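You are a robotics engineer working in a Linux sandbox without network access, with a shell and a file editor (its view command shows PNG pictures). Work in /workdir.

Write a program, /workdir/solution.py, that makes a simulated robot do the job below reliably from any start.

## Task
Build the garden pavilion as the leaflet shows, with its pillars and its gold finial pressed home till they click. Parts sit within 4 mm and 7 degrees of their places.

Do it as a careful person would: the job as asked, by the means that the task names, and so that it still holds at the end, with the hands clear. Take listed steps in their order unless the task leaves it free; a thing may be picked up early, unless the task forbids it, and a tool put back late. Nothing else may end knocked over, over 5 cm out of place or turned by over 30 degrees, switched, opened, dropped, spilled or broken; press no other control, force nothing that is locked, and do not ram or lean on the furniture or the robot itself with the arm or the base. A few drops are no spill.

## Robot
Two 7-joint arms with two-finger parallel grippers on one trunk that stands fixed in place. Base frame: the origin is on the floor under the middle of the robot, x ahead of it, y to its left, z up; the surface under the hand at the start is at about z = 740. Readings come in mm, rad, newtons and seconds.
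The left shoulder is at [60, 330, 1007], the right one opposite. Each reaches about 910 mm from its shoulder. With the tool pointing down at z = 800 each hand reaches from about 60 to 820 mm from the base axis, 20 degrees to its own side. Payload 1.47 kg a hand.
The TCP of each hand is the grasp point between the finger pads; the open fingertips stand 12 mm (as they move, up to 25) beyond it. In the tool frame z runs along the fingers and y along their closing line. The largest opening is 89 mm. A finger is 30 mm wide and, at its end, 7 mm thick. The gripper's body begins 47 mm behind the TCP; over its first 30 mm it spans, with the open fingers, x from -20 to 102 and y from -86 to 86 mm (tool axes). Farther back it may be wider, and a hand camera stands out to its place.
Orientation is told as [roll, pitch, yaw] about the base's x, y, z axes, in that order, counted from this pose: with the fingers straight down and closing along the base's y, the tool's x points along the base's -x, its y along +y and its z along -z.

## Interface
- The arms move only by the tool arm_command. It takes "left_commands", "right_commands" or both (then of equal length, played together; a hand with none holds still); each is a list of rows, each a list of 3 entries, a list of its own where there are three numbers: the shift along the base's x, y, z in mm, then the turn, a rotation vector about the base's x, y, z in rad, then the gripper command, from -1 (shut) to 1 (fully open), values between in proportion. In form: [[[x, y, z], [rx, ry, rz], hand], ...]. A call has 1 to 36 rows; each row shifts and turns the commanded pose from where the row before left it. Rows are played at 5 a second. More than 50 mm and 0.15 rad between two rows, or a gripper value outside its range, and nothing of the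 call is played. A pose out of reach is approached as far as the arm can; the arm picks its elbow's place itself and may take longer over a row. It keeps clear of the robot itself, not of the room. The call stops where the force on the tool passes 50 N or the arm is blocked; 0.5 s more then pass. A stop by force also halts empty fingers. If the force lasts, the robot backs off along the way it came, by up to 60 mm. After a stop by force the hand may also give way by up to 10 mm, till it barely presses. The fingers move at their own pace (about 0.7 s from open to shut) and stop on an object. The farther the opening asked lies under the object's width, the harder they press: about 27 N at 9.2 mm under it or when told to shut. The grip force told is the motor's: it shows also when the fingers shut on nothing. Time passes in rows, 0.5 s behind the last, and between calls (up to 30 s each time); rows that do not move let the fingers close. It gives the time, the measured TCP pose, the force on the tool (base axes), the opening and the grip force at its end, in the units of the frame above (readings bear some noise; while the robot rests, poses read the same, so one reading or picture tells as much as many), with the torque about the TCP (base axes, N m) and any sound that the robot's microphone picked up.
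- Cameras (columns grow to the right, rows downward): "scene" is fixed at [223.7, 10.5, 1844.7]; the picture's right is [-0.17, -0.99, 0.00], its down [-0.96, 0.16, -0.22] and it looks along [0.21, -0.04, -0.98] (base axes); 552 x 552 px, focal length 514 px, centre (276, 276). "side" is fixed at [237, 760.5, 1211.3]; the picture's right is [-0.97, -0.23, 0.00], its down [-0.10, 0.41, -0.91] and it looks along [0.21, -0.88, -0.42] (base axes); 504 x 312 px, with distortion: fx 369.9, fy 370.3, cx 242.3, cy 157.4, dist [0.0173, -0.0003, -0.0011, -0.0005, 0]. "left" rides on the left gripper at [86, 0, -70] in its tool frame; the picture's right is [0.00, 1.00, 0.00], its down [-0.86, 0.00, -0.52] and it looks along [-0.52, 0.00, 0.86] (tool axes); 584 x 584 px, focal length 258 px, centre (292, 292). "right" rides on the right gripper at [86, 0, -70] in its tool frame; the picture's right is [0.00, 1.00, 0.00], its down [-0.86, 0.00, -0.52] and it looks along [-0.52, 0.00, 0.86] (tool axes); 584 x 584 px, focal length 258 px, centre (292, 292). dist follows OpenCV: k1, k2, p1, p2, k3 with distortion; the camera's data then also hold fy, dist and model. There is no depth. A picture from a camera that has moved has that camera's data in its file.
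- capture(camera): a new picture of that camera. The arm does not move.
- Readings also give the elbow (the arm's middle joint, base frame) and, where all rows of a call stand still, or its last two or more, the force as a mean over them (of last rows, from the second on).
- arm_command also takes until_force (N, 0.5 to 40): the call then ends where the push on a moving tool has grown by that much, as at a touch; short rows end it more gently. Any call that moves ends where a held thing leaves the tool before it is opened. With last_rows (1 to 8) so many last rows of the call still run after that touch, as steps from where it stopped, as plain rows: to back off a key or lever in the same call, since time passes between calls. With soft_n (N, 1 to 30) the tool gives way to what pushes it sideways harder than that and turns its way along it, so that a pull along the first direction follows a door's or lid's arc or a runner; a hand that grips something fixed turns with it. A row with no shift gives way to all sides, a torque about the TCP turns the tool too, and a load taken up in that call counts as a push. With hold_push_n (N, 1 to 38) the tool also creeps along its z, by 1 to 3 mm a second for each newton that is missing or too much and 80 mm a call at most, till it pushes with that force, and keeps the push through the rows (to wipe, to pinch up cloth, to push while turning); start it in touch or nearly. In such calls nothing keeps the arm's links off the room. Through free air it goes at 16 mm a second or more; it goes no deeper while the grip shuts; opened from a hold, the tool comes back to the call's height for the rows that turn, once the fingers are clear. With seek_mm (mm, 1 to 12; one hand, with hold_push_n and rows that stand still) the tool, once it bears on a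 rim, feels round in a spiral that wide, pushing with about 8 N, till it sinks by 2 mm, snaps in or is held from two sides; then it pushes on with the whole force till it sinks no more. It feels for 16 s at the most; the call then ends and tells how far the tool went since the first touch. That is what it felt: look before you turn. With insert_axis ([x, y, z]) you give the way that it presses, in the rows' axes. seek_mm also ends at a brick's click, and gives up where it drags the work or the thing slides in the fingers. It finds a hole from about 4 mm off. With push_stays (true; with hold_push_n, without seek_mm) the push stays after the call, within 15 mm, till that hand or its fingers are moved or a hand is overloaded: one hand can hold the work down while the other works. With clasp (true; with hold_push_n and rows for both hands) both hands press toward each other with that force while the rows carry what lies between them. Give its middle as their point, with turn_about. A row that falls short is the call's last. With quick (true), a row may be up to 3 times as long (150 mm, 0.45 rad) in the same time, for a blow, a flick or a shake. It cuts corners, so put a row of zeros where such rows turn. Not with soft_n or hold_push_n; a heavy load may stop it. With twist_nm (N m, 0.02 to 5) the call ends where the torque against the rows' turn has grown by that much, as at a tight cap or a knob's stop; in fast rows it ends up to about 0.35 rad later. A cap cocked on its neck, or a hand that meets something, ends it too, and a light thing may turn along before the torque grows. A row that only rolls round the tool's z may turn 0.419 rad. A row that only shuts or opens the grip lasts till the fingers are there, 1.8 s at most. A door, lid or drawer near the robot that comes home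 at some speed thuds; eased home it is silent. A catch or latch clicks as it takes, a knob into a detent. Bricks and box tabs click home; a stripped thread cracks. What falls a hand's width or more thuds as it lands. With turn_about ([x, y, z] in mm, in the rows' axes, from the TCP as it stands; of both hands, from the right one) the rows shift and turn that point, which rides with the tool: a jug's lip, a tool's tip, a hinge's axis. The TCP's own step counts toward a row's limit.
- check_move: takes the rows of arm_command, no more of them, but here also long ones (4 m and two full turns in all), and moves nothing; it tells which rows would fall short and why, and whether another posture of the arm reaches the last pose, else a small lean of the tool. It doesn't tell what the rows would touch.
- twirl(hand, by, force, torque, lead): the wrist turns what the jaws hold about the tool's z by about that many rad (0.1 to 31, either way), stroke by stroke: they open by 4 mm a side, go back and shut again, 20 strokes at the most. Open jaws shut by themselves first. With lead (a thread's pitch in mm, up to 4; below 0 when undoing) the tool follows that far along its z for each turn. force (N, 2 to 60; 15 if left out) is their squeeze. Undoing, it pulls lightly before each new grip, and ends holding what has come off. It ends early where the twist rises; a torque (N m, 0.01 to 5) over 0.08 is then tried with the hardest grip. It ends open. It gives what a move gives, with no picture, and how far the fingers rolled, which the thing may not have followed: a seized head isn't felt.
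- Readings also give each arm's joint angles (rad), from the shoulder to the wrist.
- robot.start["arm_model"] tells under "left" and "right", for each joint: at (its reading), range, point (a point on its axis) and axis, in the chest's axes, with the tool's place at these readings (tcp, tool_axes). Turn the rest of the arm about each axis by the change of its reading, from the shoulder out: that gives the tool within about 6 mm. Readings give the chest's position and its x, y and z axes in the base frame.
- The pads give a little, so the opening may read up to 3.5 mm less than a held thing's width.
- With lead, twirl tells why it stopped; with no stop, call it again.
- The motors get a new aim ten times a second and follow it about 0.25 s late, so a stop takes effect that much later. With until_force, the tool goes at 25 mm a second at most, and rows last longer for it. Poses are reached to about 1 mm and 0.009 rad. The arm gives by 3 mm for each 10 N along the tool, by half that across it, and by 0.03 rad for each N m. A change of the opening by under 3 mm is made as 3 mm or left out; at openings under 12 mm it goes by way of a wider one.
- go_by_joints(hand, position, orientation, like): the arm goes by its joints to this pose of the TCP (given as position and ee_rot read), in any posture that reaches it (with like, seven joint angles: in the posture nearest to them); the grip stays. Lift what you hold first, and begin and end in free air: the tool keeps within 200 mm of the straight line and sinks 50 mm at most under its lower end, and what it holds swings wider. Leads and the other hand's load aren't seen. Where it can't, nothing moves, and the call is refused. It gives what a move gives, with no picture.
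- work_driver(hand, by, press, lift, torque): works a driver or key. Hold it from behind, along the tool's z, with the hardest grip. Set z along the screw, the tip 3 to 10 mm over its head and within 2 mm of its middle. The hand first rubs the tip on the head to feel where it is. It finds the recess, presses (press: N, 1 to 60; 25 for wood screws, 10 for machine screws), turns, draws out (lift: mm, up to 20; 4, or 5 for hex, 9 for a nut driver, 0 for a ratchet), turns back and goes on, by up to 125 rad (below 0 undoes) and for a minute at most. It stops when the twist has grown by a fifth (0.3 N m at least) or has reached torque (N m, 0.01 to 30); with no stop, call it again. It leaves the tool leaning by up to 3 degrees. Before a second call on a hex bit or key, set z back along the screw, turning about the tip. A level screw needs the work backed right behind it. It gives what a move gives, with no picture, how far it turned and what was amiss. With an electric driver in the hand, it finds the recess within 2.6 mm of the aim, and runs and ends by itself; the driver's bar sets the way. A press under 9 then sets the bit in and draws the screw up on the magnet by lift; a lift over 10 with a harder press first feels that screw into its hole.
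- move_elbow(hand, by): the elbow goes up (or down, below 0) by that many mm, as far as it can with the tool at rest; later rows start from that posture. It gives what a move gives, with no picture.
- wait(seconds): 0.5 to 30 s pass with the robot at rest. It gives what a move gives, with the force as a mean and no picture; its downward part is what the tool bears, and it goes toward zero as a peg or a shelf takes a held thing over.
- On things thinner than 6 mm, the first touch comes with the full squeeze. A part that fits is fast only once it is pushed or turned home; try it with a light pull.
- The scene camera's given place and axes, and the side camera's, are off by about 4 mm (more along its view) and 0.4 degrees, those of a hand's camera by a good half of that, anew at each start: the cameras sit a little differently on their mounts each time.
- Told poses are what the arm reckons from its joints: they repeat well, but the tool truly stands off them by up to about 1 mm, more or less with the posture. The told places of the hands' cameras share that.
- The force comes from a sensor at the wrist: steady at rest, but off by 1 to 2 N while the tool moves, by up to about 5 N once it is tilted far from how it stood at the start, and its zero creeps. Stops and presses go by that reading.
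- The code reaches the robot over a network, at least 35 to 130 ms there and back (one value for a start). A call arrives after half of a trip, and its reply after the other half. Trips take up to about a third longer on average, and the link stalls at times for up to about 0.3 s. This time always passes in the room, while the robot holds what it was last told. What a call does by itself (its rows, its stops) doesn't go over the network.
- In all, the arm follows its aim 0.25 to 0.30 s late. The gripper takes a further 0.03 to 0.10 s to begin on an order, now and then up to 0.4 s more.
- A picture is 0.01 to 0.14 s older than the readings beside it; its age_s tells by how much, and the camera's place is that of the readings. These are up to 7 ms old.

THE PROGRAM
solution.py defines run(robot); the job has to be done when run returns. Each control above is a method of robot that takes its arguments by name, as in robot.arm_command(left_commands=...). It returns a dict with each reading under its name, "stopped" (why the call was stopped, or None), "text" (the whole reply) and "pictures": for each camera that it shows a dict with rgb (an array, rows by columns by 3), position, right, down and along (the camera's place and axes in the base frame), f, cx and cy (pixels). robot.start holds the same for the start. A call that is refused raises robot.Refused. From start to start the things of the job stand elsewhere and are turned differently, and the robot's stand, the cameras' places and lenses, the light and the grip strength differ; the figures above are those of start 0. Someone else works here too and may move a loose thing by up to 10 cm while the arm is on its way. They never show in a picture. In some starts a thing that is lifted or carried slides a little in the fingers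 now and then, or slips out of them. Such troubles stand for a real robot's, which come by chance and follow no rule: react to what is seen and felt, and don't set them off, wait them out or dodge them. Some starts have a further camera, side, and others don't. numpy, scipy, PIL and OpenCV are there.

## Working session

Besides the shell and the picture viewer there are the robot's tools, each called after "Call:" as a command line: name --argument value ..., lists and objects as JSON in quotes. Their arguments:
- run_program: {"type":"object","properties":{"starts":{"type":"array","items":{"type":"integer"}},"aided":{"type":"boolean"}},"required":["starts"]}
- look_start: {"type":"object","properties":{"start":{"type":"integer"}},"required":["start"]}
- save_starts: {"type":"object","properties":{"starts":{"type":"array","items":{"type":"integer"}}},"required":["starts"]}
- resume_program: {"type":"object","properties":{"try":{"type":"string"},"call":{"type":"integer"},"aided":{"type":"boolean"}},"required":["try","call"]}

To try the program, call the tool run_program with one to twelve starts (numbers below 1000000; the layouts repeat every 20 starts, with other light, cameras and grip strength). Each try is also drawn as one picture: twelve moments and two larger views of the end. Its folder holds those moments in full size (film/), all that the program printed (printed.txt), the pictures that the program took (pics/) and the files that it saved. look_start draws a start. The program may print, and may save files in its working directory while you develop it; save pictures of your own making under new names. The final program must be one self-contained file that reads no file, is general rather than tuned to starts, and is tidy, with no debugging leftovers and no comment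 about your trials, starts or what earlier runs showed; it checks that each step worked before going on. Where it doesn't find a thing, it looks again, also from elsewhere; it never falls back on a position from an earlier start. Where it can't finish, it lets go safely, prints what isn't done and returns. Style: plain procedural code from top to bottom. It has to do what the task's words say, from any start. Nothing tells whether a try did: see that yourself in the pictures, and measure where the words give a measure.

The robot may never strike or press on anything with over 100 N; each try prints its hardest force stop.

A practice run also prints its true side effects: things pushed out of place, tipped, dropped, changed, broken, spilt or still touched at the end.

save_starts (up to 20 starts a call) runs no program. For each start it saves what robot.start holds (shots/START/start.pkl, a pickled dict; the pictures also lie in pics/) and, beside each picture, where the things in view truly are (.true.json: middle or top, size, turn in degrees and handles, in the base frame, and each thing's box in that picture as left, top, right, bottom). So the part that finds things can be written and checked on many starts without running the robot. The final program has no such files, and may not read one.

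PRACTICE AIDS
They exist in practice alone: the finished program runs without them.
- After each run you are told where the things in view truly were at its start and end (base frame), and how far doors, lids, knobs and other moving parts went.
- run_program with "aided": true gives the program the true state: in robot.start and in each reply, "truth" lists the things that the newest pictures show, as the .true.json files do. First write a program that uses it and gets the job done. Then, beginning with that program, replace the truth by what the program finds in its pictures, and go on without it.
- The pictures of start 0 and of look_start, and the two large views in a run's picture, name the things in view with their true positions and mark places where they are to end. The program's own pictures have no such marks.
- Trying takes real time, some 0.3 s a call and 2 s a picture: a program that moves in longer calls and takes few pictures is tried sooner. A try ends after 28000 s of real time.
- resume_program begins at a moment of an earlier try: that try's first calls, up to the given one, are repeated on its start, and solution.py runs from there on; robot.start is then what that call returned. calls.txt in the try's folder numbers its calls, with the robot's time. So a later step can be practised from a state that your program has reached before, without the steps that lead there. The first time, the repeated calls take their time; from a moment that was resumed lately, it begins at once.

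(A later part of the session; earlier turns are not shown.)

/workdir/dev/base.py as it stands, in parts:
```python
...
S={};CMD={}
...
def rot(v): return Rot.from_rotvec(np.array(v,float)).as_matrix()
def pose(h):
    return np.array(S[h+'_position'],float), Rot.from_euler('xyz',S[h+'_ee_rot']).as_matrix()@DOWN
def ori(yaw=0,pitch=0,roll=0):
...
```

```bash
cd /workdir; cut -c1-150 runs/004_start0/log.txt | tail -38 | sed 's/ 88.*//';  python3 -c "
import pickle,cv2,numpy as np
P=pickle.load(open('runs/004_start0/pics.pkl','rb'))
m=[(255*(p['rgb'][::-1,::-1,::-1][60:]/255.)**0.6).astype('uint8') for p in P[:9]]
cv2.imwrite('/tmp/a.png',np.vstack([np.hstack(m[:3]),np.hstack([m[3],m[5],m[6]])]))
"
```

```text
 [0.1 0.4 0.2] [0.002 0.    0.   ] [-2.339, -0.408, 2.578, 1.965, 0.29, 0.846, -3.061]
(-45, 20) [0.13 0.67 0.7 ] [-0.0006  0.0034 -0.0006] [-2.452, -0.517, 2.538, 1.838, 0.604, 1.185, -2.562]
 [0.03 0.77 0.7 ] [-0.0006  0.0034  0.0024] [-2.452, -0.517, 2.539, 1.838, 0.604, 1.185, -2.564]
(-90, 0) [-0.4  0.7  0.7] [0.002  0.002  0.0038] [-2.054, -0.407, 2.255, 2.115, 0.44, 0.812, -1.646]
 [-0.5  0.6  0.7] [0.002  0.002  0.0048] [-2.054, -0.407, 2.253, 2.115, 0.438, 0.812, -1.646]
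(-135, 25) [-0.63  0.97  0.3 ] [-0.0004  0.0029  0.004 ] [-1.873, -0.035, 2.138, 2.414, 0.654, 0.401, -1.086]
 [-0.43  0.97  0.3 ] [-0.0017  0.003   0.0056] [-1.874, -0.035, 2.138, 2.414, 0.654, 0.403, -1.087]
(-180, 0) [-0.2  0.6  0.5] [-0.004  -0.005   0.0036] [-1.805, -0.361, 2.089, 2.194, 0.433, 0.808, 0.003]
 [-0.4  1.1  0.6] [-0.002  -0.005   0.0066] [-1.805, -0.36, 2.091, 2.194, 0.433, 0.808, 0.002]
(-180, 30) [-0.3  0.7  0. ] [-0.0043 -0.0004 -0.0009] [-1.88, -0.333, 2.346, 2.498, 0.592, -0.058, -0.051]
 [-0.6  0.8  0.5] [-0.0043 -0.0014 -0.0009] [-1.876, -0.332, 2.342, 2.499, 0.592, -0.059, -0.049]
(-225, 0) [-0.09 -0.01  0.5 ] [-0.0021  0.0007  0.0038] [-1.642, -0.529, 1.897, 2.094, 0.618, 0.962, 0.695]
 [-0.09  0.29  0.5 ] [-0.0028 -0.      0.0068] [-1.644, -0.529, 1.899, 2.094, 0.618, 0.962, 0.693]
(-270, 0) [-0.3  0.6  0.7] [ 0.001  -0.004   0.0052] [-1.702, -0.756, 1.904, 2.005, 0.857, 1.033, 1.349]
 [-0.5  0.4  0.8] [ 0.002  -0.004   0.0072] [-1.702, -0.756, 1.904, 2.007, 0.855, 1.031, 1.346]
(-270, 25) [-0.1  1.2  0.6] [-0.0037 -0.0027  0.0045] [-1.625, -0.998, 1.847, 1.901, 0.592, 1.121, 1.571]
 [-0.4  1.2  0.2] [-0.0037 -0.0018  0.0061] [-1.625, -0.998, 1.847, 1.899, 0.593, 1.121, 1.569]
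(-180, -15) [0.1 0.9 0.7] [-0.0019 -0.0018  0.0061] [-2.122, -0.599, 2.234, 1.759, 0.513, 1.311, -0.077]
 [-0.2  0.2  0.3] [-0.0019 -0.0018  0.0021] [-2.122, -0.599, 2.232, 1.763, 0.513, 1.309, -0.075]
 [-0.6  0.8  0.1] [ 0.003  -0.002   0.0016] [-1.852, -0.332, 2.073, 2.023, 0.353, 0.981, 0.044]
('hop', 0) [-0.45  0.65  0.2 ] [ 0.003  -0.002   0.0004] [-1.85, -0.332, 2.072, 2.023, 0.354, 0.981, 0.044]
('hop', 0) [0.49 0.31 0.4 ] [ 0.003  -0.003   0.0004] [-1.854, -0.335, 2.073, 2.019, 0.358, 0.983, 0.04]
('hop', 0) [-0.49  0.47  0.3 ] [ 0.003  -0.002   0.0004] [-1.848, -0.332, 2.068, 2.023, 0.354, 0.983, 0.044]
('hop', 0) [-0.01  0.59  0.3 ] [ 0.003  -0.002   0.0004] [-1.852, -0.339, 2.072, 2.018, 0.361, 0.984, 0.04]
('hop', 0) [-0.83  1.19 -0.2 ] [ 0.003  -0.002   0.0004] [-1.847, -0.335, 2.068, 2.023, 0.36, 0.983, 0.042]
('hop', 0) [-0.28  0.78  0.2 ] [ 0.003  -0.002   0.0004] [-1.847, -0.337, 2.066, 2.021, 0.36, 0.983, 0.04]
('hop', 1) [ 0.25  0.16 -0.2 ] [ 0.003  -0.002   0.0004] [-1.843, -0.335, 2.061, 2.025, 0.36, 0.983, 0.038]
('hop', 1) [-0.35  0.46  0.7 ] [ 0.003  -0.002   0.0004] [-1.834, -0.332, 2.056, 2.028, 0.356, 0.983, 0.042]
('hop', 1) [-0.04  0.38  0.4 ] [ 0.003  -0.002   0.0004] [-1.833, -0.333, 2.053, 2.028, 0.36, 0.983, 0.04]
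('hop', 1) [-0.    0.27  0.7 ] [ 0.003  -0.002   0.0004] [-1.831, -0.335, 2.051, 2.026, 0.361, 0.983, 0.038]
('hop', 1) [-0.35  0.52  0.8 ] [ 0.003  -0.002   0.0004] [-1.829, -0.335, 2.049, 2.026, 0.363, 0.984, 0.038]
('hop', 1) [-0.08  0.38  0.3 ] [ 0.003  -0.002   0.0004] [-1.827, -0.339, 2.047, 2.026, 0.365, 0.984, 0.037]
('hop', 2) [-0.65  0.34  0.4 ] [ 0.003  -0.002   0.0004] [-1.826, -0.339, 2.046, 2.028, 0.365, 0.984, 0.037]
('hop', 2) [-0.65  0.61  0.6 ] [ 0.003  -0.002   0.0004] [-1.822, -0.337, 2.042, 2.028, 0.365, 0.984, 0.037]
('hop', 2) [-0.46  0.52  0.5 ] [ 0.003  -0.002   0.0004] [-1.822, -0.337, 2.042, 2.028, 0.367, 0.984, 0.037]
('hop', 2) [-0.06  0.61  0.5 ] [ 0.004  -0.002  -0.0004] [-1.838, -0.326, 2.063, 2.03, 0.351, 0.981, 0.047]
('hop', 2) [-0.3   0.19  0.5 ] [ 0.004  -0.002   0.0004] [-1.834, -0.326, 2.059, 2.032, 0.351, 0.979, 0.047]
('hop', 2) [-0.48 -0.05  0.4 ] [ 0.004  -0.002   0.0004] [-1.834, -0.326, 2.058, 2.032, 0.351, 0.979, 0.047]
```

View /tmp/a.png

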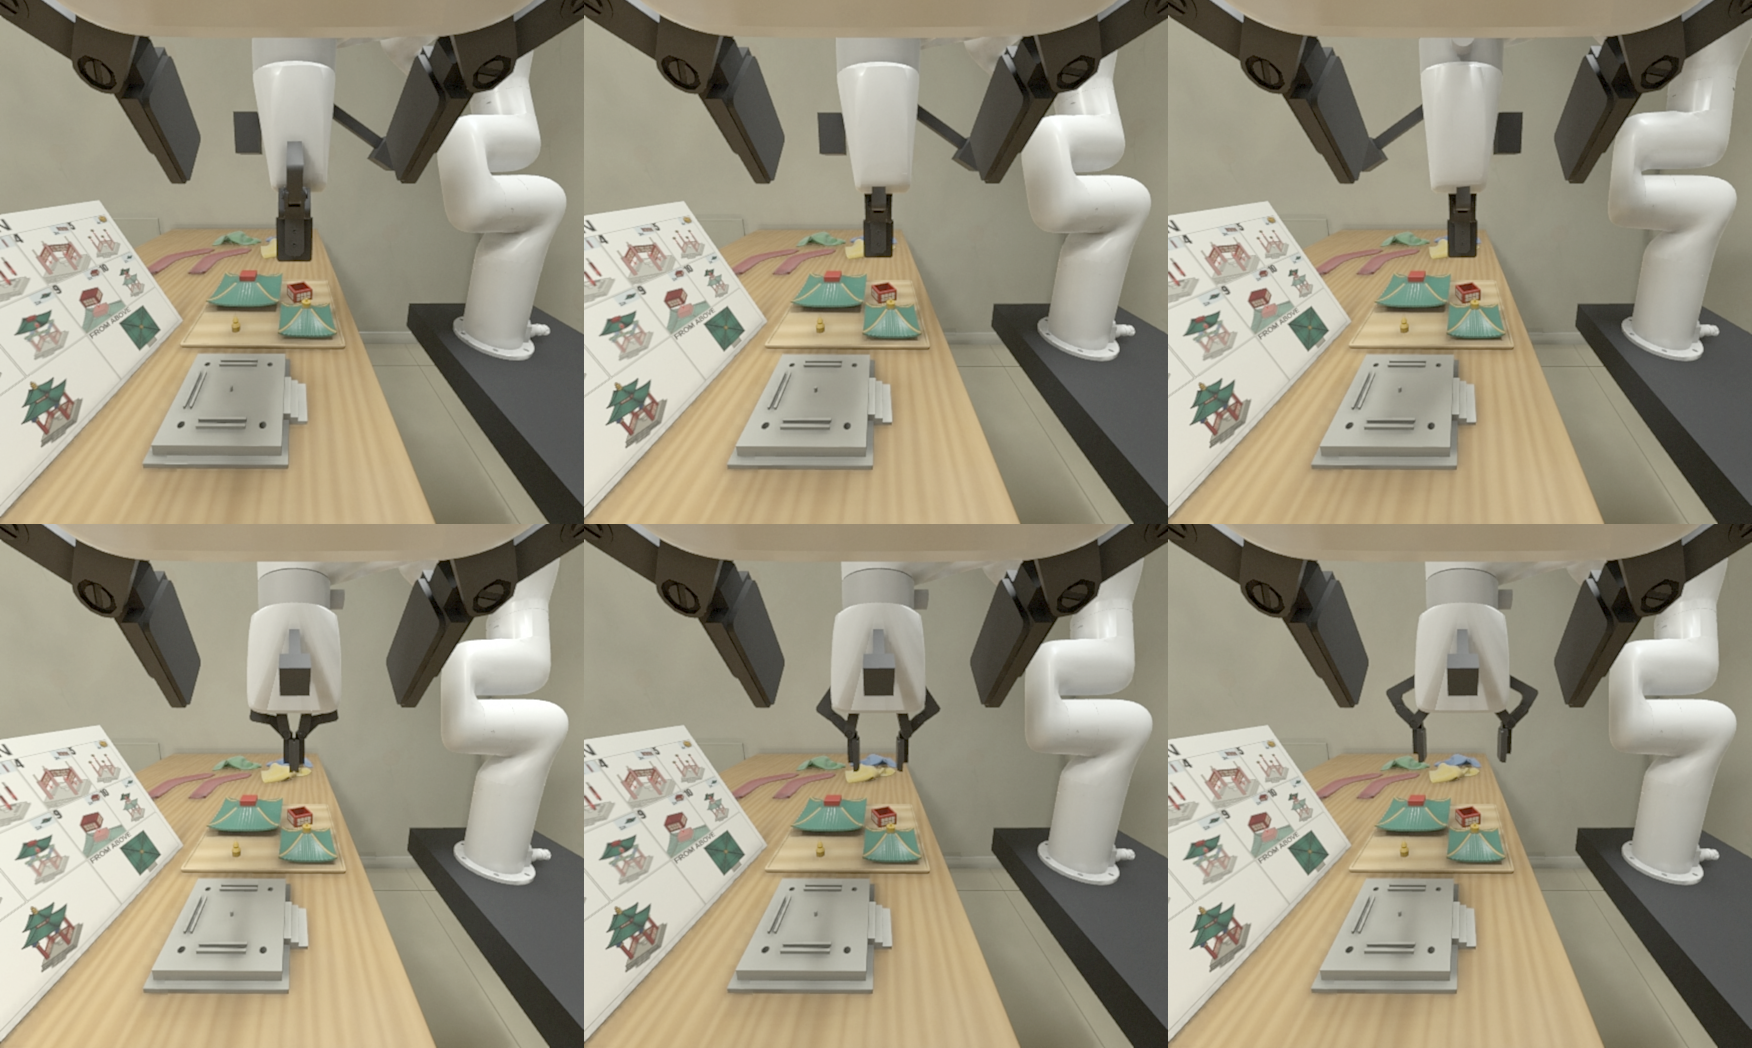

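```bash
cd /workdir; cat > dev/vis.py <<'E'
import numpy as np, cv2
def proj(c,P):
    d=np.asarray(P,float)-c['position']
    z=d@c['along']
    return np.stack([c['cx']+c['f']*(d@c['right'])/z-0.5,c['cy']+c['f']*(d@c['down'])/z-0.5],-1)
def rect(c,o,ex,ey,xr,yr,s,grid=10,gam=0.7):
    xs=np.arange(xr[0],xr[1],1/s);ys=np.arange(yr[0],yr[1],1/s)
    X,Y=np.meshgrid(xs,ys)
    uv=proj(c,np.array(o)+X[...,None]*np.array(ex)+Y[...,None]*np.array(ey)).astype(np.float32)
    im=cv2.remap(c['rgb'],uv[...,0],uv[...,1],cv2.INTER_CUBIC)[:,:,::-1]
    im=(255*(im/255.)**gam).astype('uint8').copy();ov=im.copy()
    for x in range(int(np.ceil(xr[0]/grid))*grid,int(xr[1]),grid):
        u=int(round((x-xr[0])*s));cv2.line(ov,(u,0),(u,im.shape[0]),(255,255,0),1)
        if x%(2*grid)==0 or grid*s>35:
            for q in(im,ov):cv2.putText(q,str(x),(u+1,10),0,0.35,(0,0,255),1)
    for y in range(int(np.ceil(yr[0]/grid))*grid,int(yr[1]),grid):
        v=int(round((y-yr[0])*s));cv2.line(ov,(0,v),(im.shape[1],v),(255,255,0),1)
        for q in(im,ov):cv2.putText(q,str(y),(0,v-1),0,0.35,(0,0,255),1)
    return cv2.addWeighted(im,.75,ov,.25,0)
def tile(ims,n):
    h=max(i.shape[0] for i in ims);w=max(i.shape[1] for i in ims)
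    ims=[np.pad(i,((0,h-i.shape[0]),(0,w-i.shape[1]),(0,0))) for i in ims]
    while len(ims)%n: ims.append(ims[0]*0)
    return np.vstack([np.hstack(ims[i:i+n]) for i in range(0,len(ims),n)])
E
python3 - <<'E'
import sys;sys.path.insert(0,'dev')
from base import *
from vis import *
P=pickle.load(open('runs/004_start0/pics.pkl','rb'))
ims=[]
for i,ax in [(2,0),(3,1),(6,1)]:
    S.update(P[i]['S']);p,R=pose('right')
    ims.append(rect(P[i],p,R[:,ax],R[:,2],(-90,120),(-160,40),2.6))
cv2.imwrite('/tmp/a.png',tile(ims,3))
# camera in tool
for c in P[::3]:
    S.update(c['S']);p,R=pose(c['hand']);print(c['hand'],((c['position']-p)@R).round(2),(c['along']@R).round(4),(c['right']@R).round(4))
E
```

```text
left [ 85.59  -1.44 -70.49] [-0.5193  0.0009  0.8546] [ 1.0e-04  1.0e+00 -1.1e-03]
left [ 85.59  -0.86 -70.54] [-0.5184 -0.0016  0.855 ] [-4.0e-04  1.0e+00  1.6e-03]
left [ 85.59  -0.96 -70.54] [-0.5184 -0.0015  0.855 ] [-5.0e-04  1.0e+00  1.5e-03]
left [ 85.16  -0.15 -70.87] [-0.5173  0.0011  0.8558] [-0.      1.     -0.0013]
right [ 84.8   -0.56 -70.  ] [-5.167e-01 -1.000e-04  8.562e-01] [7.e-04 1.e+00 5.e-04]
right [ 85.84   1.38 -69.94] [-5.178e-01  1.000e-04  8.556e-01] [-7.e-04  1.e+00 -7.e-04]
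right [ 86.69  -0.4  -69.63] [-0.517   0.0015  0.856 ] [-0.      1.     -0.0017]
right [ 86.82   0.5  -70.39] [-5.180e-01  7.000e-04  8.553e-01] [-6.0e-04  1.0e+00 -1.1e-03]
```

View /tmp/a.png

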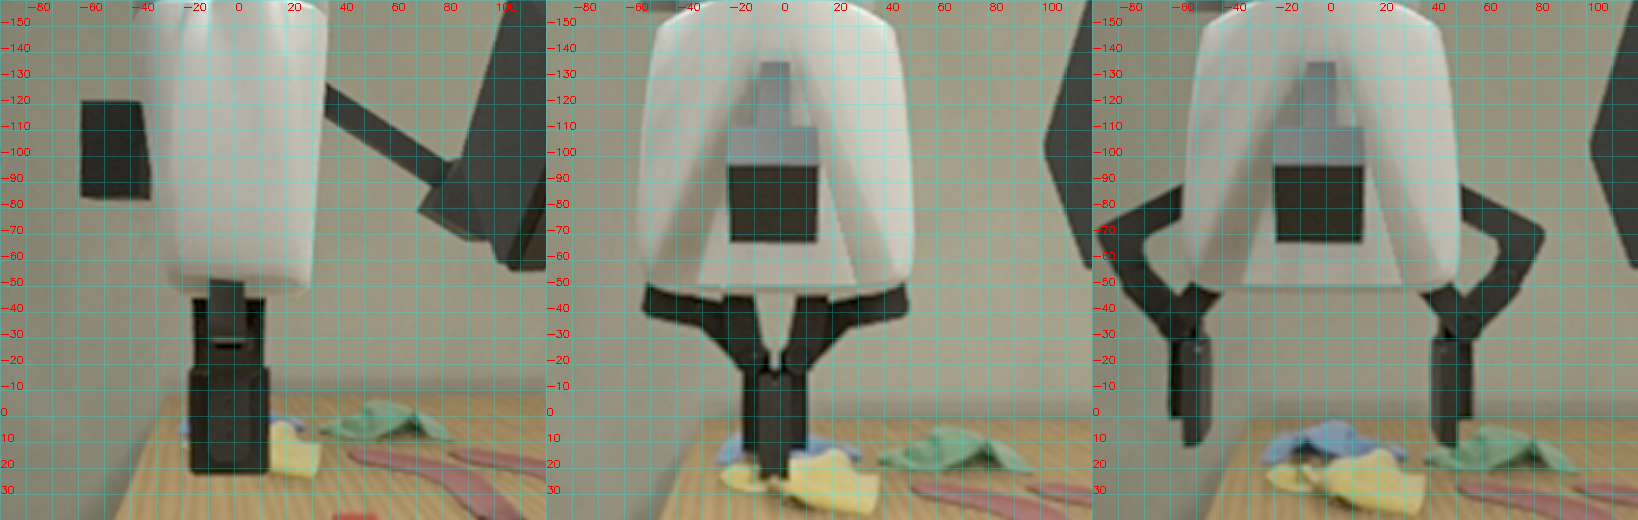

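```bash
cd /workdir; cat > dev/cal0.py <<'E'
import sys;sys.path.insert(0,'dev')
from base import *
from vis import *
from scipy.optimize import least_squares
from scipy import ndimage as ni
np.set_printoptions(suppress=True,precision=2,linewidth=160)
P3=pickle.load(open('runs/003_start0/pics.pkl','rb'));P4=pickle.load(open('runs/004_start0/pics.pkl','rb'))
def hole(c,w):
    s=4
    for it in range(2):
        xs=np.arange(-12,12.01,1/s);X,Y=np.meshgrid(xs,xs)
        uv=proj(c,w+np.stack([X,Y,0*X],-1)).astype('f')
        if uv.min()<0 or uv.max()>583: return
        g=cv2.remap(c['rgb'].mean(2).astype('f'),uv[...,0],uv[...,1],cv2.INTER_CUBIC)
        if it==0:
            d=ni.gaussian_filter(g,3*s)-ni.gaussian_filter(g,5*s);d[np.hypot(X,Y)>7]=0;i=np.argmin(d);w=w+[X.flat[i],Y.flat[i],0]
    a=np.arange(0,6.28,.15);r=np.arange(3.2,7,.05)
    pr=ni.map_coordinates(g,[(12+np.outer(np.sin(a),r))*s,(12+np.outer(np.cos(a),r))*s],order=1)
    gr=ni.gaussian_filter1d(pr,6,axis=1,order=1);rr=r[gr.argmax(1)]
    f=least_squares(lambda x:x[0]*np.cos(a)+x[1]*np.sin(a)+x[2]-rr,[0,0,5],loss='cauchy',f_scale=.15)
    if np.median(abs(f.fun))>.13 or not 4.3<f.x[2]<5.3: return
    return proj(c,w+[f.x[0],f.x[1],0]),f.x[2]
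H=np.array([[1,1,0],[1,-1,0],[-1,1,0],[-1,-1,0.]])
A=np.array([-0.5175,0,0.8557]);MR=np.array([[0,1,0],np.cross(A,[0,1,0]),A]).T
def corr(c,x,mode=0):
    R=np.array([c['right'],c['down'],c['along']]).T;p=c['position']
    if mode:
        S.update(c['S']);p,Rt=pose(c['hand']);p=p+(R@MR.T)@[85.8,0,-70.2]
    p=p+R@x[:3];R=R@rot(x[3:6]/1000)
    return dict(c,position=p,right=R[:,0],down=R[:,1],along=R[:,2],f=c['f']+x[6])
CAL={}
for h,P in(('right',P4),('right',P4+P3),('left',P3)):
    V=[c for c in P if c['hand']==h and c['tag']=='terrace']
    obs=[]
    for c in V:
        for k in range(4):
            o=hole(c,H[k]*52+[538,-183,764])
            if o: obs.append((c,k,o[0],o[1]))
    print(h,len(V),len(obs),np.mean([o[3] for o in obs]))
    for mode in(0,1):
      for ff in (1e3,1e-3):
        def res(x):
            W=(H*x[11])@rot([0,0,x[10]/1000]).T+x[7:10]
            return np.r_[np.concatenate([proj(corr(c,x,mode),W[k])-uv for c,k,uv,_ in obs]),x[6]*ff]
        f=least_squares(res,np.r_[np.zeros(7),538,-183,764,0,52])
        print(mode,f.x,f.fun.std())
        if mode==0 and ff>1: CAL[h]=f.x
pickle.dump(CAL,open('dev/cal0.pkl','wb'))
for c in P4[12:]+P3[19::3]:
    S.update(c['S']);p,Rt=pose(c['hand']);R=np.array([c['right'],c['down'],c['along']]).T@MR.T
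    print(c['hand'],p,c['position']-p-R@[85.8,0,-70.2],Rot.from_matrix(R@Rt.T).as_rotvec()*1000,S[c['hand']+'_joint angles'])
E
python3 dev/cal0.py
```

```text
right 10 40 4.853029705908366
0 [   1.14    1.2     4.01    1.96    0.53    1.74   -0.    539.19 -183.31  763.22   -7.1    50.19] 0.16023594680356618
0 [   1.14    1.21    4.01    1.96    0.53    1.74   -0.    539.19 -183.31  763.22   -7.1    50.19] 0.16023590944027047
1 [   1.25    1.4     4.26    1.89    0.33    2.3    -0.    538.2  -182.72  763.72   -7.69   50.06] 0.15621724470821452
1 [   1.25    1.43    4.45    2.16    0.35    2.3    -0.45  538.2  -182.72  763.7    -7.68   50.08] 0.1548929737519811
right 20 80 4.850712500512566
0 [   1.31    1.18    4.      1.08   -0.33    2.34   -0.    539.01 -183.28  763.32   -7.77   50.12] 0.2818053903916131
0 [   1.31    1.22    4.16    1.35   -0.32    2.35   -0.38  539.02 -183.28  763.3    -7.77   50.14] 0.28142435568449387
1 [   1.35    1.4     3.99    1.36   -0.46    3.04   -0.    538.02 -182.68  763.62   -8.47   50.14] 0.27283533180773817
1 [   1.35    1.44    4.16    1.65   -0.44    3.04   -0.39  538.02 -182.69  763.6    -8.47   50.16] 0.27241539871536125
left 6 22 4.5054105642962545
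0 [   1.2    -1.25   -2.26    2.11   -2.64    6.01   -0.    536.58 -182.05  765.88  -10.83   49.17] 0.1169092768813066
0 [   1.2    -1.25   -2.2     2.17   -2.65    5.99   -0.11  536.59 -182.06  765.87  -10.82   49.18] 0.1168849045338091
1 [   1.31   -0.11   -0.98    2.08   -3.21    9.47   -0.    536.67 -181.55  767.86  -14.33   48.34] 0.15797503814499228
1 [   1.33   -0.08   -0.65    2.44   -3.29    9.37   -0.6   536.7  -181.58  767.79  -14.23   48.37] 0.15745842853361858
right [ 568.1 -182.6  840.2] [ 0.94 -0.54 -0.28] [-0.54  0.94  0.72] [-2.339, -0.408, 2.578, 1.965, 0.29, 0.846, -3.061]
right [ 545.1 -189.3  830.7] [ 1.2  -0.67 -0.14] [-0.7   1.14 -0.01] [-2.452, -0.517, 2.539, 1.838, 0.604, 1.185, -2.564]
right [ 537.5 -212.4  830.7] [ 1.16 -0.84  0.22] [-1.05 -0.5  -0.58] [-2.054, -0.407, 2.253, 2.115, 0.438, 0.812, -1.646]
right [ 530.5 -189.1  880.3] [ 1.05 -0.88 -0.22] [-0.38 -0.01 -0.93] [-1.874, -0.035, 2.138, 2.414, 0.654, 0.403, -1.087]
right [ 507.6 -181.9  840.6] [ 0.79 -0.76 -0.05] [-1.11  0.92 -0.29] [-1.805, -0.36, 2.091, 2.194, 0.433, 0.808, 0.002]
right [ 537.4 -182.2  820.5] [ 1.01 -0.58 -0.34] [-0.68  0.29 -0.14] [-1.876, -0.332, 2.342, 2.499, 0.592, -0.059, -0.049]
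right [ 516.7 -161.5  860.5] [ 0.87 -0.46 -0.62] [-1.6   0.88 -0.07] [-1.644, -0.529, 1.899, 2.094, 0.618, 0.962, 0.693]
right [ 537.5 -152.6  830.8] [ 0.76 -0.36 -0.75] [-1.37  1.75 -0.18] [-1.702, -0.756, 1.904, 2.007, 0.855, 1.031, 1.346]
right [ 537.6 -181.8  830.2] [ 0.97 -0.47 -0.11] [-0.94  1.53 -0.66] [-1.625, -0.998, 1.847, 1.899, 0.593, 1.121, 1.569]
right [ 537.8 -182.8  860.3] [ 1.01 -0.53 -0.02] [-1.35  0.64 -0.33] [-2.122, -0.599, 2.232, 1.763, 0.513, 1.309, -0.075]
right [ 423.1 -380.2  850.4] [ 1.12 -0.8  -0.17] [-1.43  0.38 -1.28] [-1.639, 1.634, 1.862, 2.45, -1.389, 1.801, -0.745]
right [ 432.6 -369.   849.6] [ 1.4  -0.55 -0.4 ] [-0.99  2.    1.05] [-3.037, 0.127, 2.929, 2.552, -0.035, 0.714, 3.065]
right [ 544.3 -348.4  835.6] [ 0.91 -0.87 -0.42] [-1.57  0.44  1.16] [-2.532, -0.134, 2.532, 2.475, 0.332, 0.213, -0.295]
right [ 552.1 -491.7  860.8] [ 0.91 -0.09 -0.32] [-1.39 -0.29  1.36] [-2.423, -0.302, 2.087, 2.278, 0.808, 0.496, -0.949]
right [ 444.1 -484.5  850.8] [ 0.67 -0.48 -0.7 ] [-0.22  2.67 -1.51] [-2.018, -0.923, 1.496, 2.327, 1.025, 1.19, 2.019]
right [ 434.2 -494.9  849. ] [ 0.88 -0.73 -0.34] [ 0.11 -0.7  -1.43] [-1.339, -0.026, 0.923, 2.433, 0.03, 0.726, -2.005]
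left [385.3  19.9 815.1] [-1.21  0.11  0.48] [-2.04  0.11  0.39] [1.358, 0.117, -0.555, 2.496, -0.557, 0.354, 1.314]
left [469.7  60.3 830.8] [-0.81  0.33  0.42] [-0.34  1.09  0.11] [1.192, 0.182, -0.578, 2.396, -0.325, 0.328, 0.932]
left [470.1 184.4 830.3] [-0.61  0.61 -0.59] [-1.13  2.7   0.82] [0.391, 0.103, -0.049, 2.354, -0.003, 0.684, -2.796]
left [471.  184.1 831.2] [-0.87  0.26  0.47] [ 0.03  0.1  -1.68] [0.611, 0.108, -0.271, 2.349, 0.047, 0.691, 1.88]
left [620.1 109.7 920.1] [-1.07  0.16  0.23] [-1.92  1.19 -0.44] [0.386, 0.592, 0.11, 1.353, -0.3, 1.339, -0.998]
left [ 500.7 -139.4  860.5] [-0.82  0.26  0.6 ] [0.15 1.57 0.46] [0.478, 0.754, 0.489, 1.347, -0.358, 1.126, -2.135]
left [ 500.  -139.9  840.1] [-1.33  0.17 -0.12] [ 0.5  -0.01 -0.81] [1.227, 0.623, -0.407, 1.696, -0.079, 0.649, 0.976]
```

```bash
cd /workdir; sed -i 's/x\[6\]\*ff\]/x[6]*ff,(x[11]-50)*1e3]/; s/,(.right.,P4+P3)//' dev/cal0.py; python3 dev/cal0.py | head -10; cat > dev/data0.py <<'E'
import sys;sys.path.insert(0,'/workdir/dev')
from base import *
from vis import *
np.set_printoptions(suppress=True,precision=2,linewidth=160)
CAL=pickle.load(open('/workdir/dev/cal0.pkl','rb'))
def corr(c,x):
    R=np.array([c['right'],c['down'],c['along']]).T;p=c['position']
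    p=p+R@x[:3];R=R@rot(x[3:6]/1000)
    return dict(c,position=p+[0,0,764-x[9]],right=R[:,0],down=R[:,1],along=R[:,2])
P2=pickle.load(open('/workdir/runs/002_start0/pics.pkl','rb'))
for i,c in enumerate(P2): c['hand']='right' if i<14 else 'left';c['tag']='p2'
P3=pickle.load(open('/workdir/runs/003_start0/pics.pkl','rb'));P4=pickle.load(open('/workdir/runs/004_start0/pics.pkl','rb'))
P2,P3,P4=[[corr(c,CAL[c['hand']]) for c in P] for P in(P2,P3,P4)]
def tag(t,P=P3): return [c for c in P if c['tag']==t]
E
python3 - <<'E'
from dev.data0 import *
def side(c,o,xr,zr,s=5):
    o=np.array(o,float);d=o-c['position'];d[2]=0;d/=np.linalg.norm(d)
    return rect(c,o,np.cross(d,[0,0,1]),[0,0,-1],xr,zr,s)
ims=[rect(tag('terrace',P4)[5],[539.2,-183.3,764],[1,-.007,0],[-.007,-1,0],(-115,90),(-90,90),3.3),
side(tag('pillar')[4],[622,82,746],(-60,60),(-165,15),3.3),
rect(tag('beam')[1],[504,33,757],[1,-.017,0],[-.017,-1,0],(-130,75),(-90,90),3.3)]
a=np.hstack([i[:594] for i in ims])
ims=[side(P2[12],[555,-348,746],(-35,35),(-50,20),6),side(tag('table')[0],[386,6,746],(-35,35),(-50,20),6),side(P2[15],[507,185,746],(-35,35),(-50,20),6),side(tag('finial')[2],[423,-369,776],(-35,35),(-50,20),6)]
cv2.imwrite('/tmp/a.png',tile([a,np.hstack(ims)],1)[:1020])
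E
```

```text
right 10 40 4.853029705908366
0 [   1.13    1.31    4.25    1.94    0.55    1.73    0.    539.19 -183.31  763.6    -7.09   50.  ] 0.16740721213806747
0 [   1.13    1.28    4.07    1.73    0.54    1.74    0.35  539.19 -183.31  763.58   -7.09   50.  ] 0.1665936956610858
1 [   1.25    1.43    4.33    1.88    0.34    2.3    -0.    538.2  -182.72  763.83   -7.69   50.  ] 0.15598621334400956
1 [   1.24    1.46    4.48    2.07    0.35    2.3    -0.31  538.21 -182.72  763.85   -7.68   50.  ] 0.1553172463381525
left 6 22 4.5054105642962545
0 [   1.44   -1.98   -3.98    1.69   -3.72    6.92   -0.    537.17 -182.8   764.33  -12.     50.  ] 0.125822769356217
0 [   1.44   -1.92   -3.6     2.02   -3.76    6.8    -0.53  537.17 -182.79  764.34  -11.87   50.  ] 0.12529088968518498
1 [   1.8    -1.58   -4.44    1.23   -5.39   11.18   -0.    537.84 -183.05  764.74  -16.56   50.  ] 0.18525543401031933
1 [   1.81   -1.43   -3.49    2.08   -5.47   10.88   -1.36  537.85 -183.04  764.75  -16.22   50.  ] 0.18292758508148108
```

View /tmp/a.png

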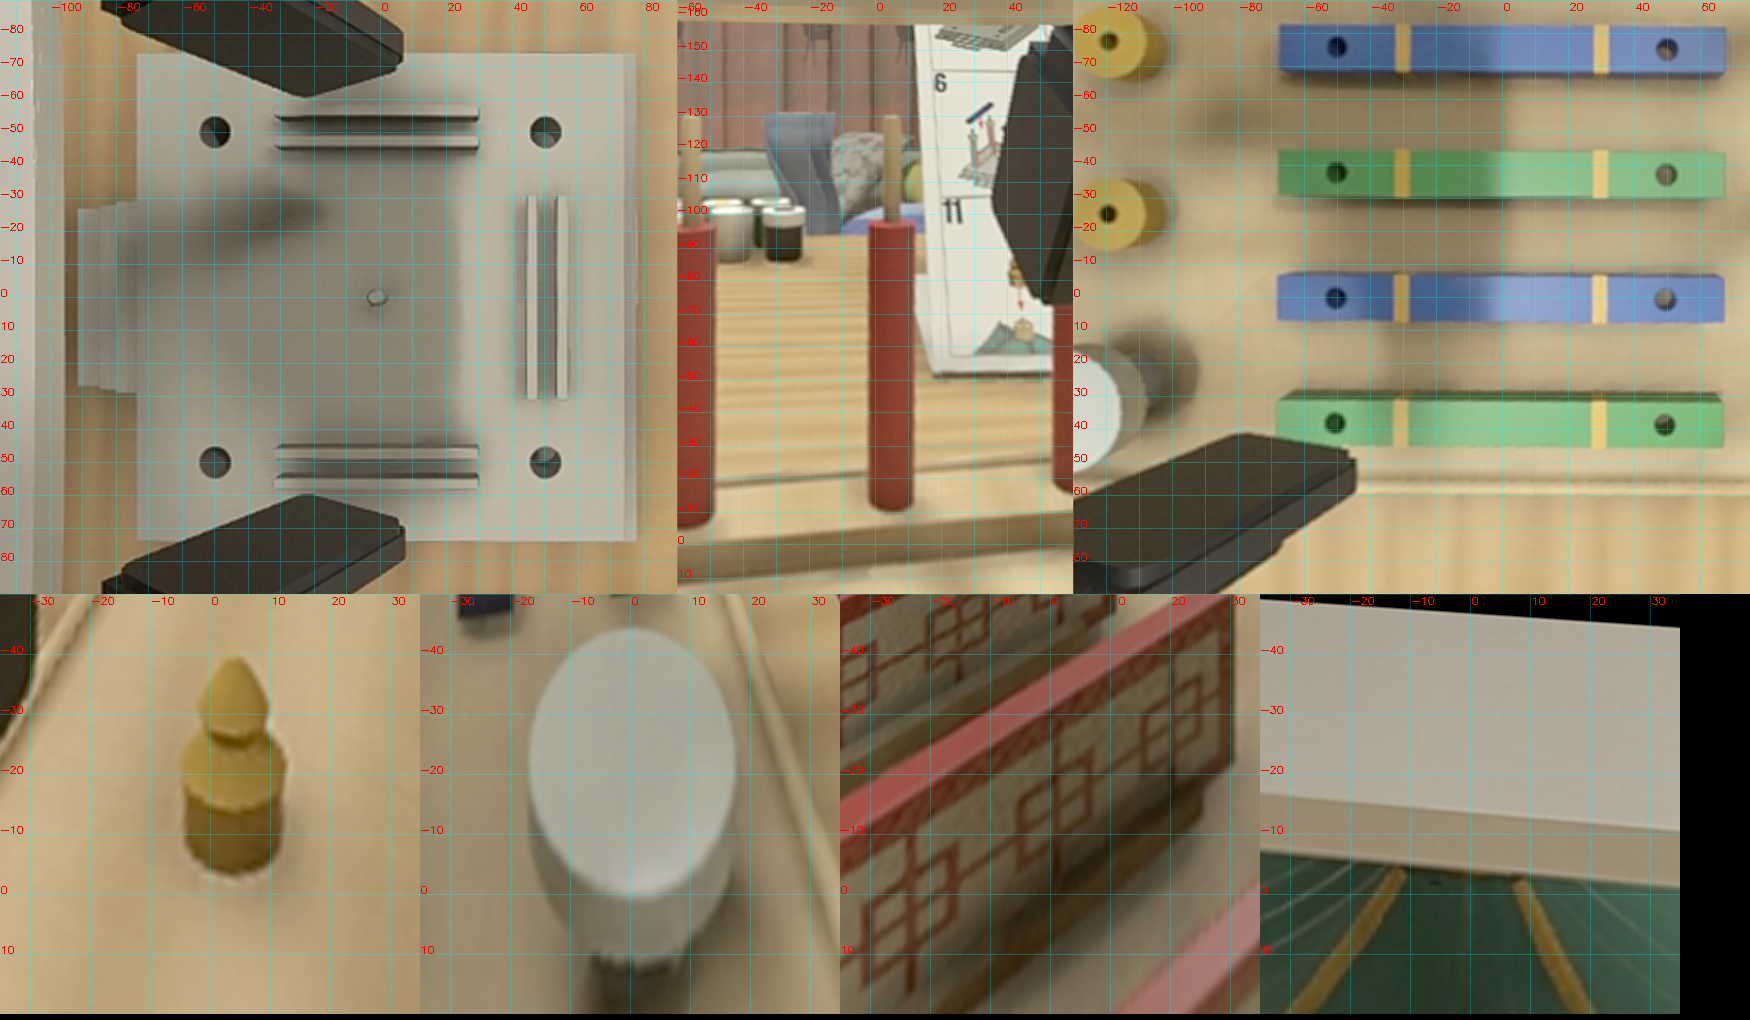

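```bash
cd /workdir; python3 - <<'E'
from dev.data0 import *
from scipy import ndimage as ni
def hull(V,o,z,r,fn):
    xs=np.arange(-r,r,.5);X,Y=np.meshgrid(xs+o[0],xs+o[1]);M=[]
    for c in V:
        uv=proj(c,np.stack([X,Y,0*X+z],-1)).astype('f');M.append(fn(cv2.remap(c['rgb'],uv[...,0],uv[...,1],1).astype('f')))
    M=np.sum(M,0);l,n=ni.label(M>=M.max()-(len(V)>4))
    for i in range(1,n+1):
        if (l==i).sum()>50: print(X[l==i].mean(),Y[l==i].mean(),(l==i).sum()/4)
hull(tag('pillar'),(620,110),800,130,lambda a:a[...,0]>2*a[...,1]+10)
hull(tag('finial'),(555,-350),764,20,lambda a:(a[...,1]>2.3*a[...,2])&(a[...,0]>a[...,1]))
E
```

```text
623.921052631579 75.79824561403508 14.25
624.1256157635468 197.82758620689654 50.75
568.0322108345534 -348.4904831625183 170.75
```

```bash
cd /workdir; mkdir -p src; cat > src/10_geometry.py <<'E'
# ---------------------------------------------------------------- geometry


def frame(p=(0, 0, 0), turn=(0, 0, 0)):
    """A 4 x 4 pose from a position and a rotation vector."""
    T = np.eye(4)
    T[:3, :3] = cv2.Rodrigues(np.array(turn, float))[0]
    T[:3, 3] = p
    return T


def yawed(angle, p=(0, 0, 0)):
    return frame(p, (0, 0, angle))


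def inv(T):
    U = np.eye(4)
    U[:3, :3] = T[:3, :3].T
    U[:3, 3] = -T[:3, 3] @ T[:3, :3]
    return U


def apply(T, points):
    return np.asarray(points, float) @ T[:3, :3].T + T[:3, 3]


def shifted(T, by):
    U = T.copy()
    U[:3, 3] += by
    return U


def raised(T, by):
    return shifted(T, (0, 0, by))


def turn_between(A, B):
    """The rotation vector, in base axes, that takes pose A's axes to pose B's."""
    return Rotation.from_matrix(B[:3, :3] @ A[:3, :3].T).as_rotvec()


def heading(v):
    return np.arctan2(v[1], v[0])


def wrap(angle, period=2 * PI):
    return (angle + period / 2) % period - period / 2


def box(x, y, z):
    """A box from its (low, high) ranges; a single number stands for a range about zero."""
    ends = np.array([(-r, r) if np.isscalar(r) else r for r in (x, y, z)], float)
    return dict(form="box", mid=ends.mean(1), half=np.abs(ends[:, 1] - ends[:, 0]) / 2)


def rod(radius, z, x=0, y=0):
    """An upright cylinder."""
    return dict(box((x - radius, x + radius), (y - radius, y + radius), z), form="rod")


def ring(radius, z, x=0, y=0):
    """A level circle on a surface, such as the mouth of a hole."""
    return dict(rod(radius, (z, z), x, y), form="ring")


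def outline(shape, eye):
    """Points and tangents along the edges of a shape as seen from the eye."""
    mid, half = shape["mid"], shape["half"]
    points, tangents = [], []

    def line(centre, axis):
        n = int(np.clip(half[axis] * 0.7, 1, 24))
        along = np.eye(3)[axis]
        points.append(centre + np.outer((np.arange(n) + 0.5) / n * 2 - 1, along * half[axis]))
        tangents.append(np.tile(along, (n, 1)))

    if shape["form"] == "box":
        for axis, a, b in product(range(3), (-1, 1), (-1, 1)):
            if half[axis] > 0:
                line(mid + np.roll([0, a, b], axis) * half, axis)
    else:
        a = np.linspace(0, 2 * PI, int(20 + 2.5 * half[0]), endpoint=False)
        for side in (-1, 1) if half[2] else (0,):
            points.append(mid + np.c_[np.cos(a), np.sin(a), np.full(len(a), side)] * half)
            tangents.append(np.c_[-np.sin(a), np.cos(a), 0 * a])
        away = norm((eye - mid)[:2])
        if half[2] and away > half[0]:
            for a in heading(eye - mid) + np.arccos(half[0] / away) * np.array([-1, 1]):
                line(mid + half * (np.cos(a), np.sin(a), 0), 2)
    return np.vstack(points), np.vstack(tangents)


def hidden_by(shapes, points, eye, grow):
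    """Which points lie in or behind the shapes, each grown by so many mm."""
    hidden = np.zeros(len(points), bool)
    rays = eye - points
    rays[np.abs(rays) < 1e-9] = 1e-9
    for shape in shapes:
        rel, half = points - shape["mid"], shape["half"] + grow
        a, b = (-half - rel) / rays, (half - rel) / rays
        enter, leave = np.minimum(a, b), np.maximum(a, b)
        if shape["form"] == "rod":
            flat = (rays[:, :2] ** 2).sum(1)
            nearest = -(rel[:, :2] * rays[:, :2]).sum(1) / flat
            chord = nearest ** 2 - ((rel[:, :2] ** 2).sum(1) - half[0] ** 2) / flat
            chord = np.sign(chord) * np.sqrt(np.abs(chord))
            enter[:, :2], leave[:, :2] = (nearest - chord)[:, None], (nearest + chord)[:, None]
        hidden |= np.maximum(enter.max(1), 0) < np.minimum(leave.min(1), 1)
    return hidden


def gap_to(shapes, points):
    """How far each point lies outside the shapes; below zero inside."""
    best = np.full(len(points), np.inf)
    for shape in shapes:
        rel = np.abs(points - shape["mid"])
        out = rel - shape["half"]
        if shape["form"] == "rod":
            out = np.c_[np.hypot(rel[:, 0], rel[:, 1]) - shape["half"][0], out[:, 2]]
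        best = np.minimum(best, norm(np.maximum(out, 0), axis=1) + np.minimum(out.max(1), 0))
    return best


def skin(shapes, step):
    """Points spread over the surfaces of the shapes."""
    points = []
    for shape in shapes:
        grid = np.stack(np.meshgrid(*[np.linspace(-1, 1, int(2 * h / step) + 2) for h in shape["half"]]), -1)
        grid = grid[np.abs(grid).max(-1) == 1]
        if shape["form"] == "rod":
            grid[:, :2] *= (np.abs(grid[:, :2]).max(1) / (norm(grid[:, :2], axis=1) + 1e-9))[:, None]
        points.append(shape["mid"] + grid * shape["half"])
    return np.vstack(points)


E
cat > dev/head.py <<'E'
from itertools import product
import cv2
import numpy as np
from numpy.linalg import norm
from scipy import ndimage
from scipy.spatial.transform import Rotation
PI=np.pi
E
cat > dev/fit0.py <<'E'
from dev.data0 import *
exec(open('dev/head.py').read());exec(open('src/10_geometry.py').read())
A=np.array([-0.5175,0,0.8557]);MOUNT=np.eye(4);MOUNT[:3,:3]=np.array([[0,1,0],np.cross(A,[0,1,0]),A]).T;MOUNT[:3,3]=[85.8,0,-70.2]
def tip(w): return 12-42.04+np.sqrt(54.7**2-(35-(88.9-w)/2)**2)
def gripper(w):
    t=tip(w);h=w/2
    return [box(15.5,(s*h,s*(h+12)),(t-42,t)) for s in(1,-1)]+[box(14,(s*(h+2),s*(h+45)),(-80,t-42)) for s in(1,-1)]+[box(23,55,(-150,-47))]
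def cam(c):
    T=np.eye(4);T[:3,:3]=np.array([c['right'],c['down'],c['along']]).T;T[:3,3]=c['position'];return T
def pts(c,shapes,T):
    eye=apply(inv(T),c['position']);o=[outline(s,eye) for s in shapes]
    return o,eye
def measure(c,uv,n,R,gam):
    key='img%g'%gam
    if key not in c: c[key]=((c['rgb']/255.)**gam).astype('f')
    s=np.arange(-R-1.5,R+1.51,.5);t=np.c_[-n[:,1],n[:,0]]
    pr=0
    for k in(-1,0,1):
        q=(uv[:,None]+s[None,:,None]*n[:,None]+k*t[:,None]).astype('f');pr=pr+cv2.remap(c[key],q[...,0],q[...,1],cv2.INTER_CUBIC)/3
    g=norm(pr[:,2:]-pr[:,:-2],axis=2);s=s[1:-1]
    a,b,d=g[:,:-2],g[:,1:-1],g[:,2:];s=s[1:-1]
    st=b/(gam*np.maximum(pr[:,2:-2].max(2),.01)**(1-1/gam))
    sc=((b>a)&(b>=d))*np.sqrt(st)*np.exp(-.5*(s/R*1.5)**2)
    i=sc.argmax(1);r=np.arange(len(i));a,b,d=a[r,i],b[r,i],d[r,i]
    return s[i]+.25*(d-a)/np.maximum(2*b-a-d,1e-9),st[r,i]*(sc[r,i]>0)
def fitdims(V,fn,x0,sig,gam=2.2,Rs=(6,4,3,2,2,2),draw=None,zoom=3,half=60):
    x=np.array(x0,float);sig=np.array(sig,float)
    for R in Rs:
        J=[];r=[];W=[];ims=[]
        for c in V:
            shapes,T=fn(x);o,eye=pts(c,shapes,T);P=np.vstack([a for a,b in o]);Tn=np.vstack([b for a,b in o])
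            ok=~hidden_by([s for s in shapes if s['half'].min()>0],P,eye,-.05)
            Pw=apply(T,P);tool=cam(c)@inv(MOUNT);w=c['S'][c['hand']+'_opening'] if 'S' in c else 88.7
            ok&=~hidden_by(gripper(w),apply(inv(tool),Pw),MOUNT[:3,3],4)
            uv=proj(c,Pw);t=proj(c,apply(T,P+.1*Tn))-uv;ok&=(uv.min(1)>8)&(uv.max(1)<575)&((Pw-c['position'])@c['along']>20)
            if ok.sum()<3: continue
            t/=norm(t,axis=1)[:,None]+1e-9;n=np.c_[t[:,1],-t[:,0]][ok];uv=uv[ok]
            d,st=measure(c,uv,n,R,gam);j=[]
            for k in range(len(x)):
                y=x.copy();y[k]+=1e-5;s2,T2=fn(y);P2=np.vstack([a for a,b in pts(c,s2,T2)[0]])
                j.append(((proj(c,apply(T2,P2))[ok]-uv)*n).sum(1)/1e-5 if len(P2)==len(P) else 0*d)
            J.append(np.array(j).T);r.append(d);W.append(np.clip(st/.06,0,1)**2)
            if draw:
                m=uv.mean(0).round();M=np.array([[zoom,0,-zoom*(m[0]-half)],[0,zoom,-zoom*(m[1]-half)]],float)
                im=cv2.warpAffine(np.ascontiguousarray(c['rgb'][...,::-1]),M,(int(2*half*zoom),)*2,flags=cv2.INTER_CUBIC);im=(255*(im/255.)**.7).astype('uint8')
                for q,dd in zip((uv-m+half)*zoom,d): cv2.circle(im,tuple(q.round().astype(int)),1,(0,255,0) if abs(dd)<.6 else (255,0,255),-1)
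                ims.append(im[::-1,::-1])
        J=np.vstack(J);r=np.concatenate(r);W=np.concatenate(W);dx=0*x
        for it in range(6):
            w=W/(1+((r-J@dx)/(R/4))**2)**2/.3**2
            dx=np.linalg.solve(J.T@(J*w[:,None])+np.diag(1/sig**2),J.T@(w*r)-(x-x0)/sig**2)
        x=x+dx
    if draw: cv2.imwrite(draw,tile(ims,len(ims) if len(ims)<6 else 5))
    return x,round(np.mean((abs(r)<.6)&(W>.1)),2)
E
python3 - <<'E'
from dev.fit0 import *
for gam in(1,1.6,2.2):
  for V,xy in((tag('terrace',P4),(539.2,-183.3)),([c for c in tag('terrace') if c['hand']=='left'],(537.2,-182.8))):
    fn=lambda x:([box(x[4],x[4],(x[5],24)),box(82,82,(0,x[5]))]+[ring(x[6],24,a*x[12],b*x[12]) for a in(1,-1) for b in(1,-1)]+[box(x[7],(s*50+k*x[8],s*50+k*x[9]),(24,x[10])) for s in(1,-1) for k in (1,-1)]+[box((50+k*x[8],50+k*x[9]),x[7],(24,x[10])) for k in(1,-1)]+[rod(x[11],(24,31)),box((-106,-74),30,(0,8))],yawed(x[3]/1000,x[:3]))
    print(gam,fitdims(V,fn,[*xy,740,-8,74,8,4.8,30,3.2,6.2,30,2.5,50],[2]*13,gam,Rs=(3,3,2,2)))
V=tag('pillar')
for y in(17,77,137,197):
    fn=lambda x:([rod(x[2],(x[3],x[4])),rod(x[5],(x[4],x[6]))],frame([x[0],x[1],746]))
    print(fitdims(V,fn,[622.5,y,7,12,96,2.5,128],[3]*7,draw='/tmp/a%d.png'%y,half=90,zoom=2))
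fn=lambda x:([rod(x[2],(0,x[3]))],frame([x[0],x[1],746]))
print(fitdims(tag('finial')+P2[11:14],fn,[568,-348.5,8,14],[3]*4,draw='/tmp/b.png',half=30,zoom=6))
fn=lambda x:([rod(x[2],(x[3],x[4])),rod(x[5],(0,x[3]))],frame([x[0],x[1],746]))
print('table',fitdims(tag('table')+tag('beam')+P2[14:15],fn,[386,6,17,16,28,7],[3]*6,draw='/tmp/c.png',half=45,zoom=4))
fn=lambda x:([rod(x[2],(x[3],x[4])),ring(x[5],x[4])],frame([x[0],x[1],746]))
print('cap',fitdims(tag('table')+tag('beam')+P2[14:15],fn,[387,60,10.5,0,12,3.2],[3]*6))
fn=lambda x:([box(x[4],x[5],(x[6],11)),ring(x[7],11,x[8]),ring(x[7],11,-x[8])],yawed(x[3]/1000,x[:3]))
print('beam',fitdims(tag('beam')+P2[14:],fn,[504,33,746,-10,68,7,0,3.2,50],[3,3,3,20,3,3,3,3,3]))
fn=lambda x:([box(x[4],x[5],(0,34))],yawed(x[3]/1000,x[:3]))
print('rail',fitdims(tag('rail')+P2[14:],fn,[506,147,746,-10,41.5,2.5],[3,3,3,20,3,3]))
fn=lambda x:([box(x[3],x[3],(x[4],x[5]))],yawed(x[2]/1000,[x[0],x[1],746]))
print('lroof',fitdims(tag('lroof')+P2[12:14],fn,[564,-491,-10,19,51,65],[3,3,20,3,3,3],draw='/tmp/d.png',half=60,zoom=3))
fn=lambda x:([rod(x[2],(x[3],x[4])),rod(x[5],(x[4],x[6]))],frame([x[0],x[1],746]))
print('sroof',fitdims(tag('sroof')+P2[12:13],fn,[424,-369,9,40,52,2.5,60],[3]*7,draw='/tmp/e.png',half=36,zoom=5))
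fn=lambda x:([box(x[4],(s*x[5],s*x[4]),(x[6],30)) for s in(1,-1)]+[box((s*x[5],s*x[4]),x[4],(x[6],30)) for s in(1,-1)],yawed(x[3]/1000,x[:3]))
print('storey',fitdims(tag('storey')+P2[12:14],fn,[435,-485,746,400,25,20,0],[3,3,3,20,3,3,3]))
cv2.imwrite('/tmp/a.png',tile([cv2.imread(f'/tmp/{k}.png')[:360] for k in('b','c','d','e')],1))
E
```

```text
1 (array([ 539.24, -183.31,  740.18,   -7.01,   73.72,    6.64,    4.8 ,   29.73,    2.98,    5.75,   29.54,    2.45,   49.96]), np.float64(0.87))
1 (array([ 537.17, -182.78,  740.47,  -12.  ,   73.67,    6.93,    4.8 ,   29.63,    2.91,    5.8 ,   29.18,    2.49,   49.93]), np.float64(0.81))
1.6 (array([ 539.23, -183.3 ,  740.11,   -7.  ,   73.74,    6.7 ,    4.8 ,   29.75,    3.01,    5.74,   29.67,    2.47,   49.97]), np.float64(0.87))
1.6 (array([ 537.18, -182.79,  740.17,  -12.1 ,   73.77,    7.26,    4.8 ,   29.69,    2.98,    5.76,   29.55,    2.52,   49.96]), np.float64(0.85))
2.2 (array([ 539.23, -183.3 ,  740.05,   -7.02,   73.75,    6.73,    4.8 ,   29.8 ,    3.03,    5.72,   29.76,    2.47,   49.99]), np.float64(0.86))
2.2 (array([ 537.18, -182.79,  740.08,  -12.2 ,   73.78,    7.36,    4.8 ,   29.75,    3.02,    5.73,   29.7 ,    2.55,   49.98]), np.float64(0.85))
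(array([622.55,  17.06,   7.47,  12.46,  97.35,   2.68, 129.16]), np.float64(0.72))
(array([623.85,  76.86,   7.34,  12.5 ,  97.22,   2.64, 129.14]), np.float64(0.77))
(array([621.44, 136.05,   7.04,  14.9 ,  96.69,   2.62, 130.28]), np.float64(0.39))
(array([622.94, 197.53,   6.23,  10.56,  96.42,   3.66, 128.2 ]), np.float64(0.2))
(array([ 568.27, -348.55,    9.16,   11.41]), np.float64(0.72))
table (array([384.86,   5.91,  16.73,  18.6 ,  27.64,   8.83]), np.float64(0.68))
cap (array([386.04,  59.84,  10.94,   3.04,  12.11,   2.97]), np.float64(0.76))
beam (array([503.3 ,  32.7 , 746.05, -22.97,  67.79,   6.83,   0.22,   3.4 ,  49.94]), np.float64(0.68))
rail (array([505.43, 146.81, 746.24, -24.42,  41.37,   2.09]), np.float64(0.65))
lroof (array([ 563.95, -491.65,   -8.52,   19.58,   49.55,   64.78]), np.float64(0.71))
sroof (array([ 423.7 , -369.22,    8.95,   41.01,   53.05,    2.32,   60.82]), np.float64(0.77))
storey (array([ 434.95, -485.62,  745.47,  390.79,   25.02,   20.64,    0.21]), np.float64(0.78))
```

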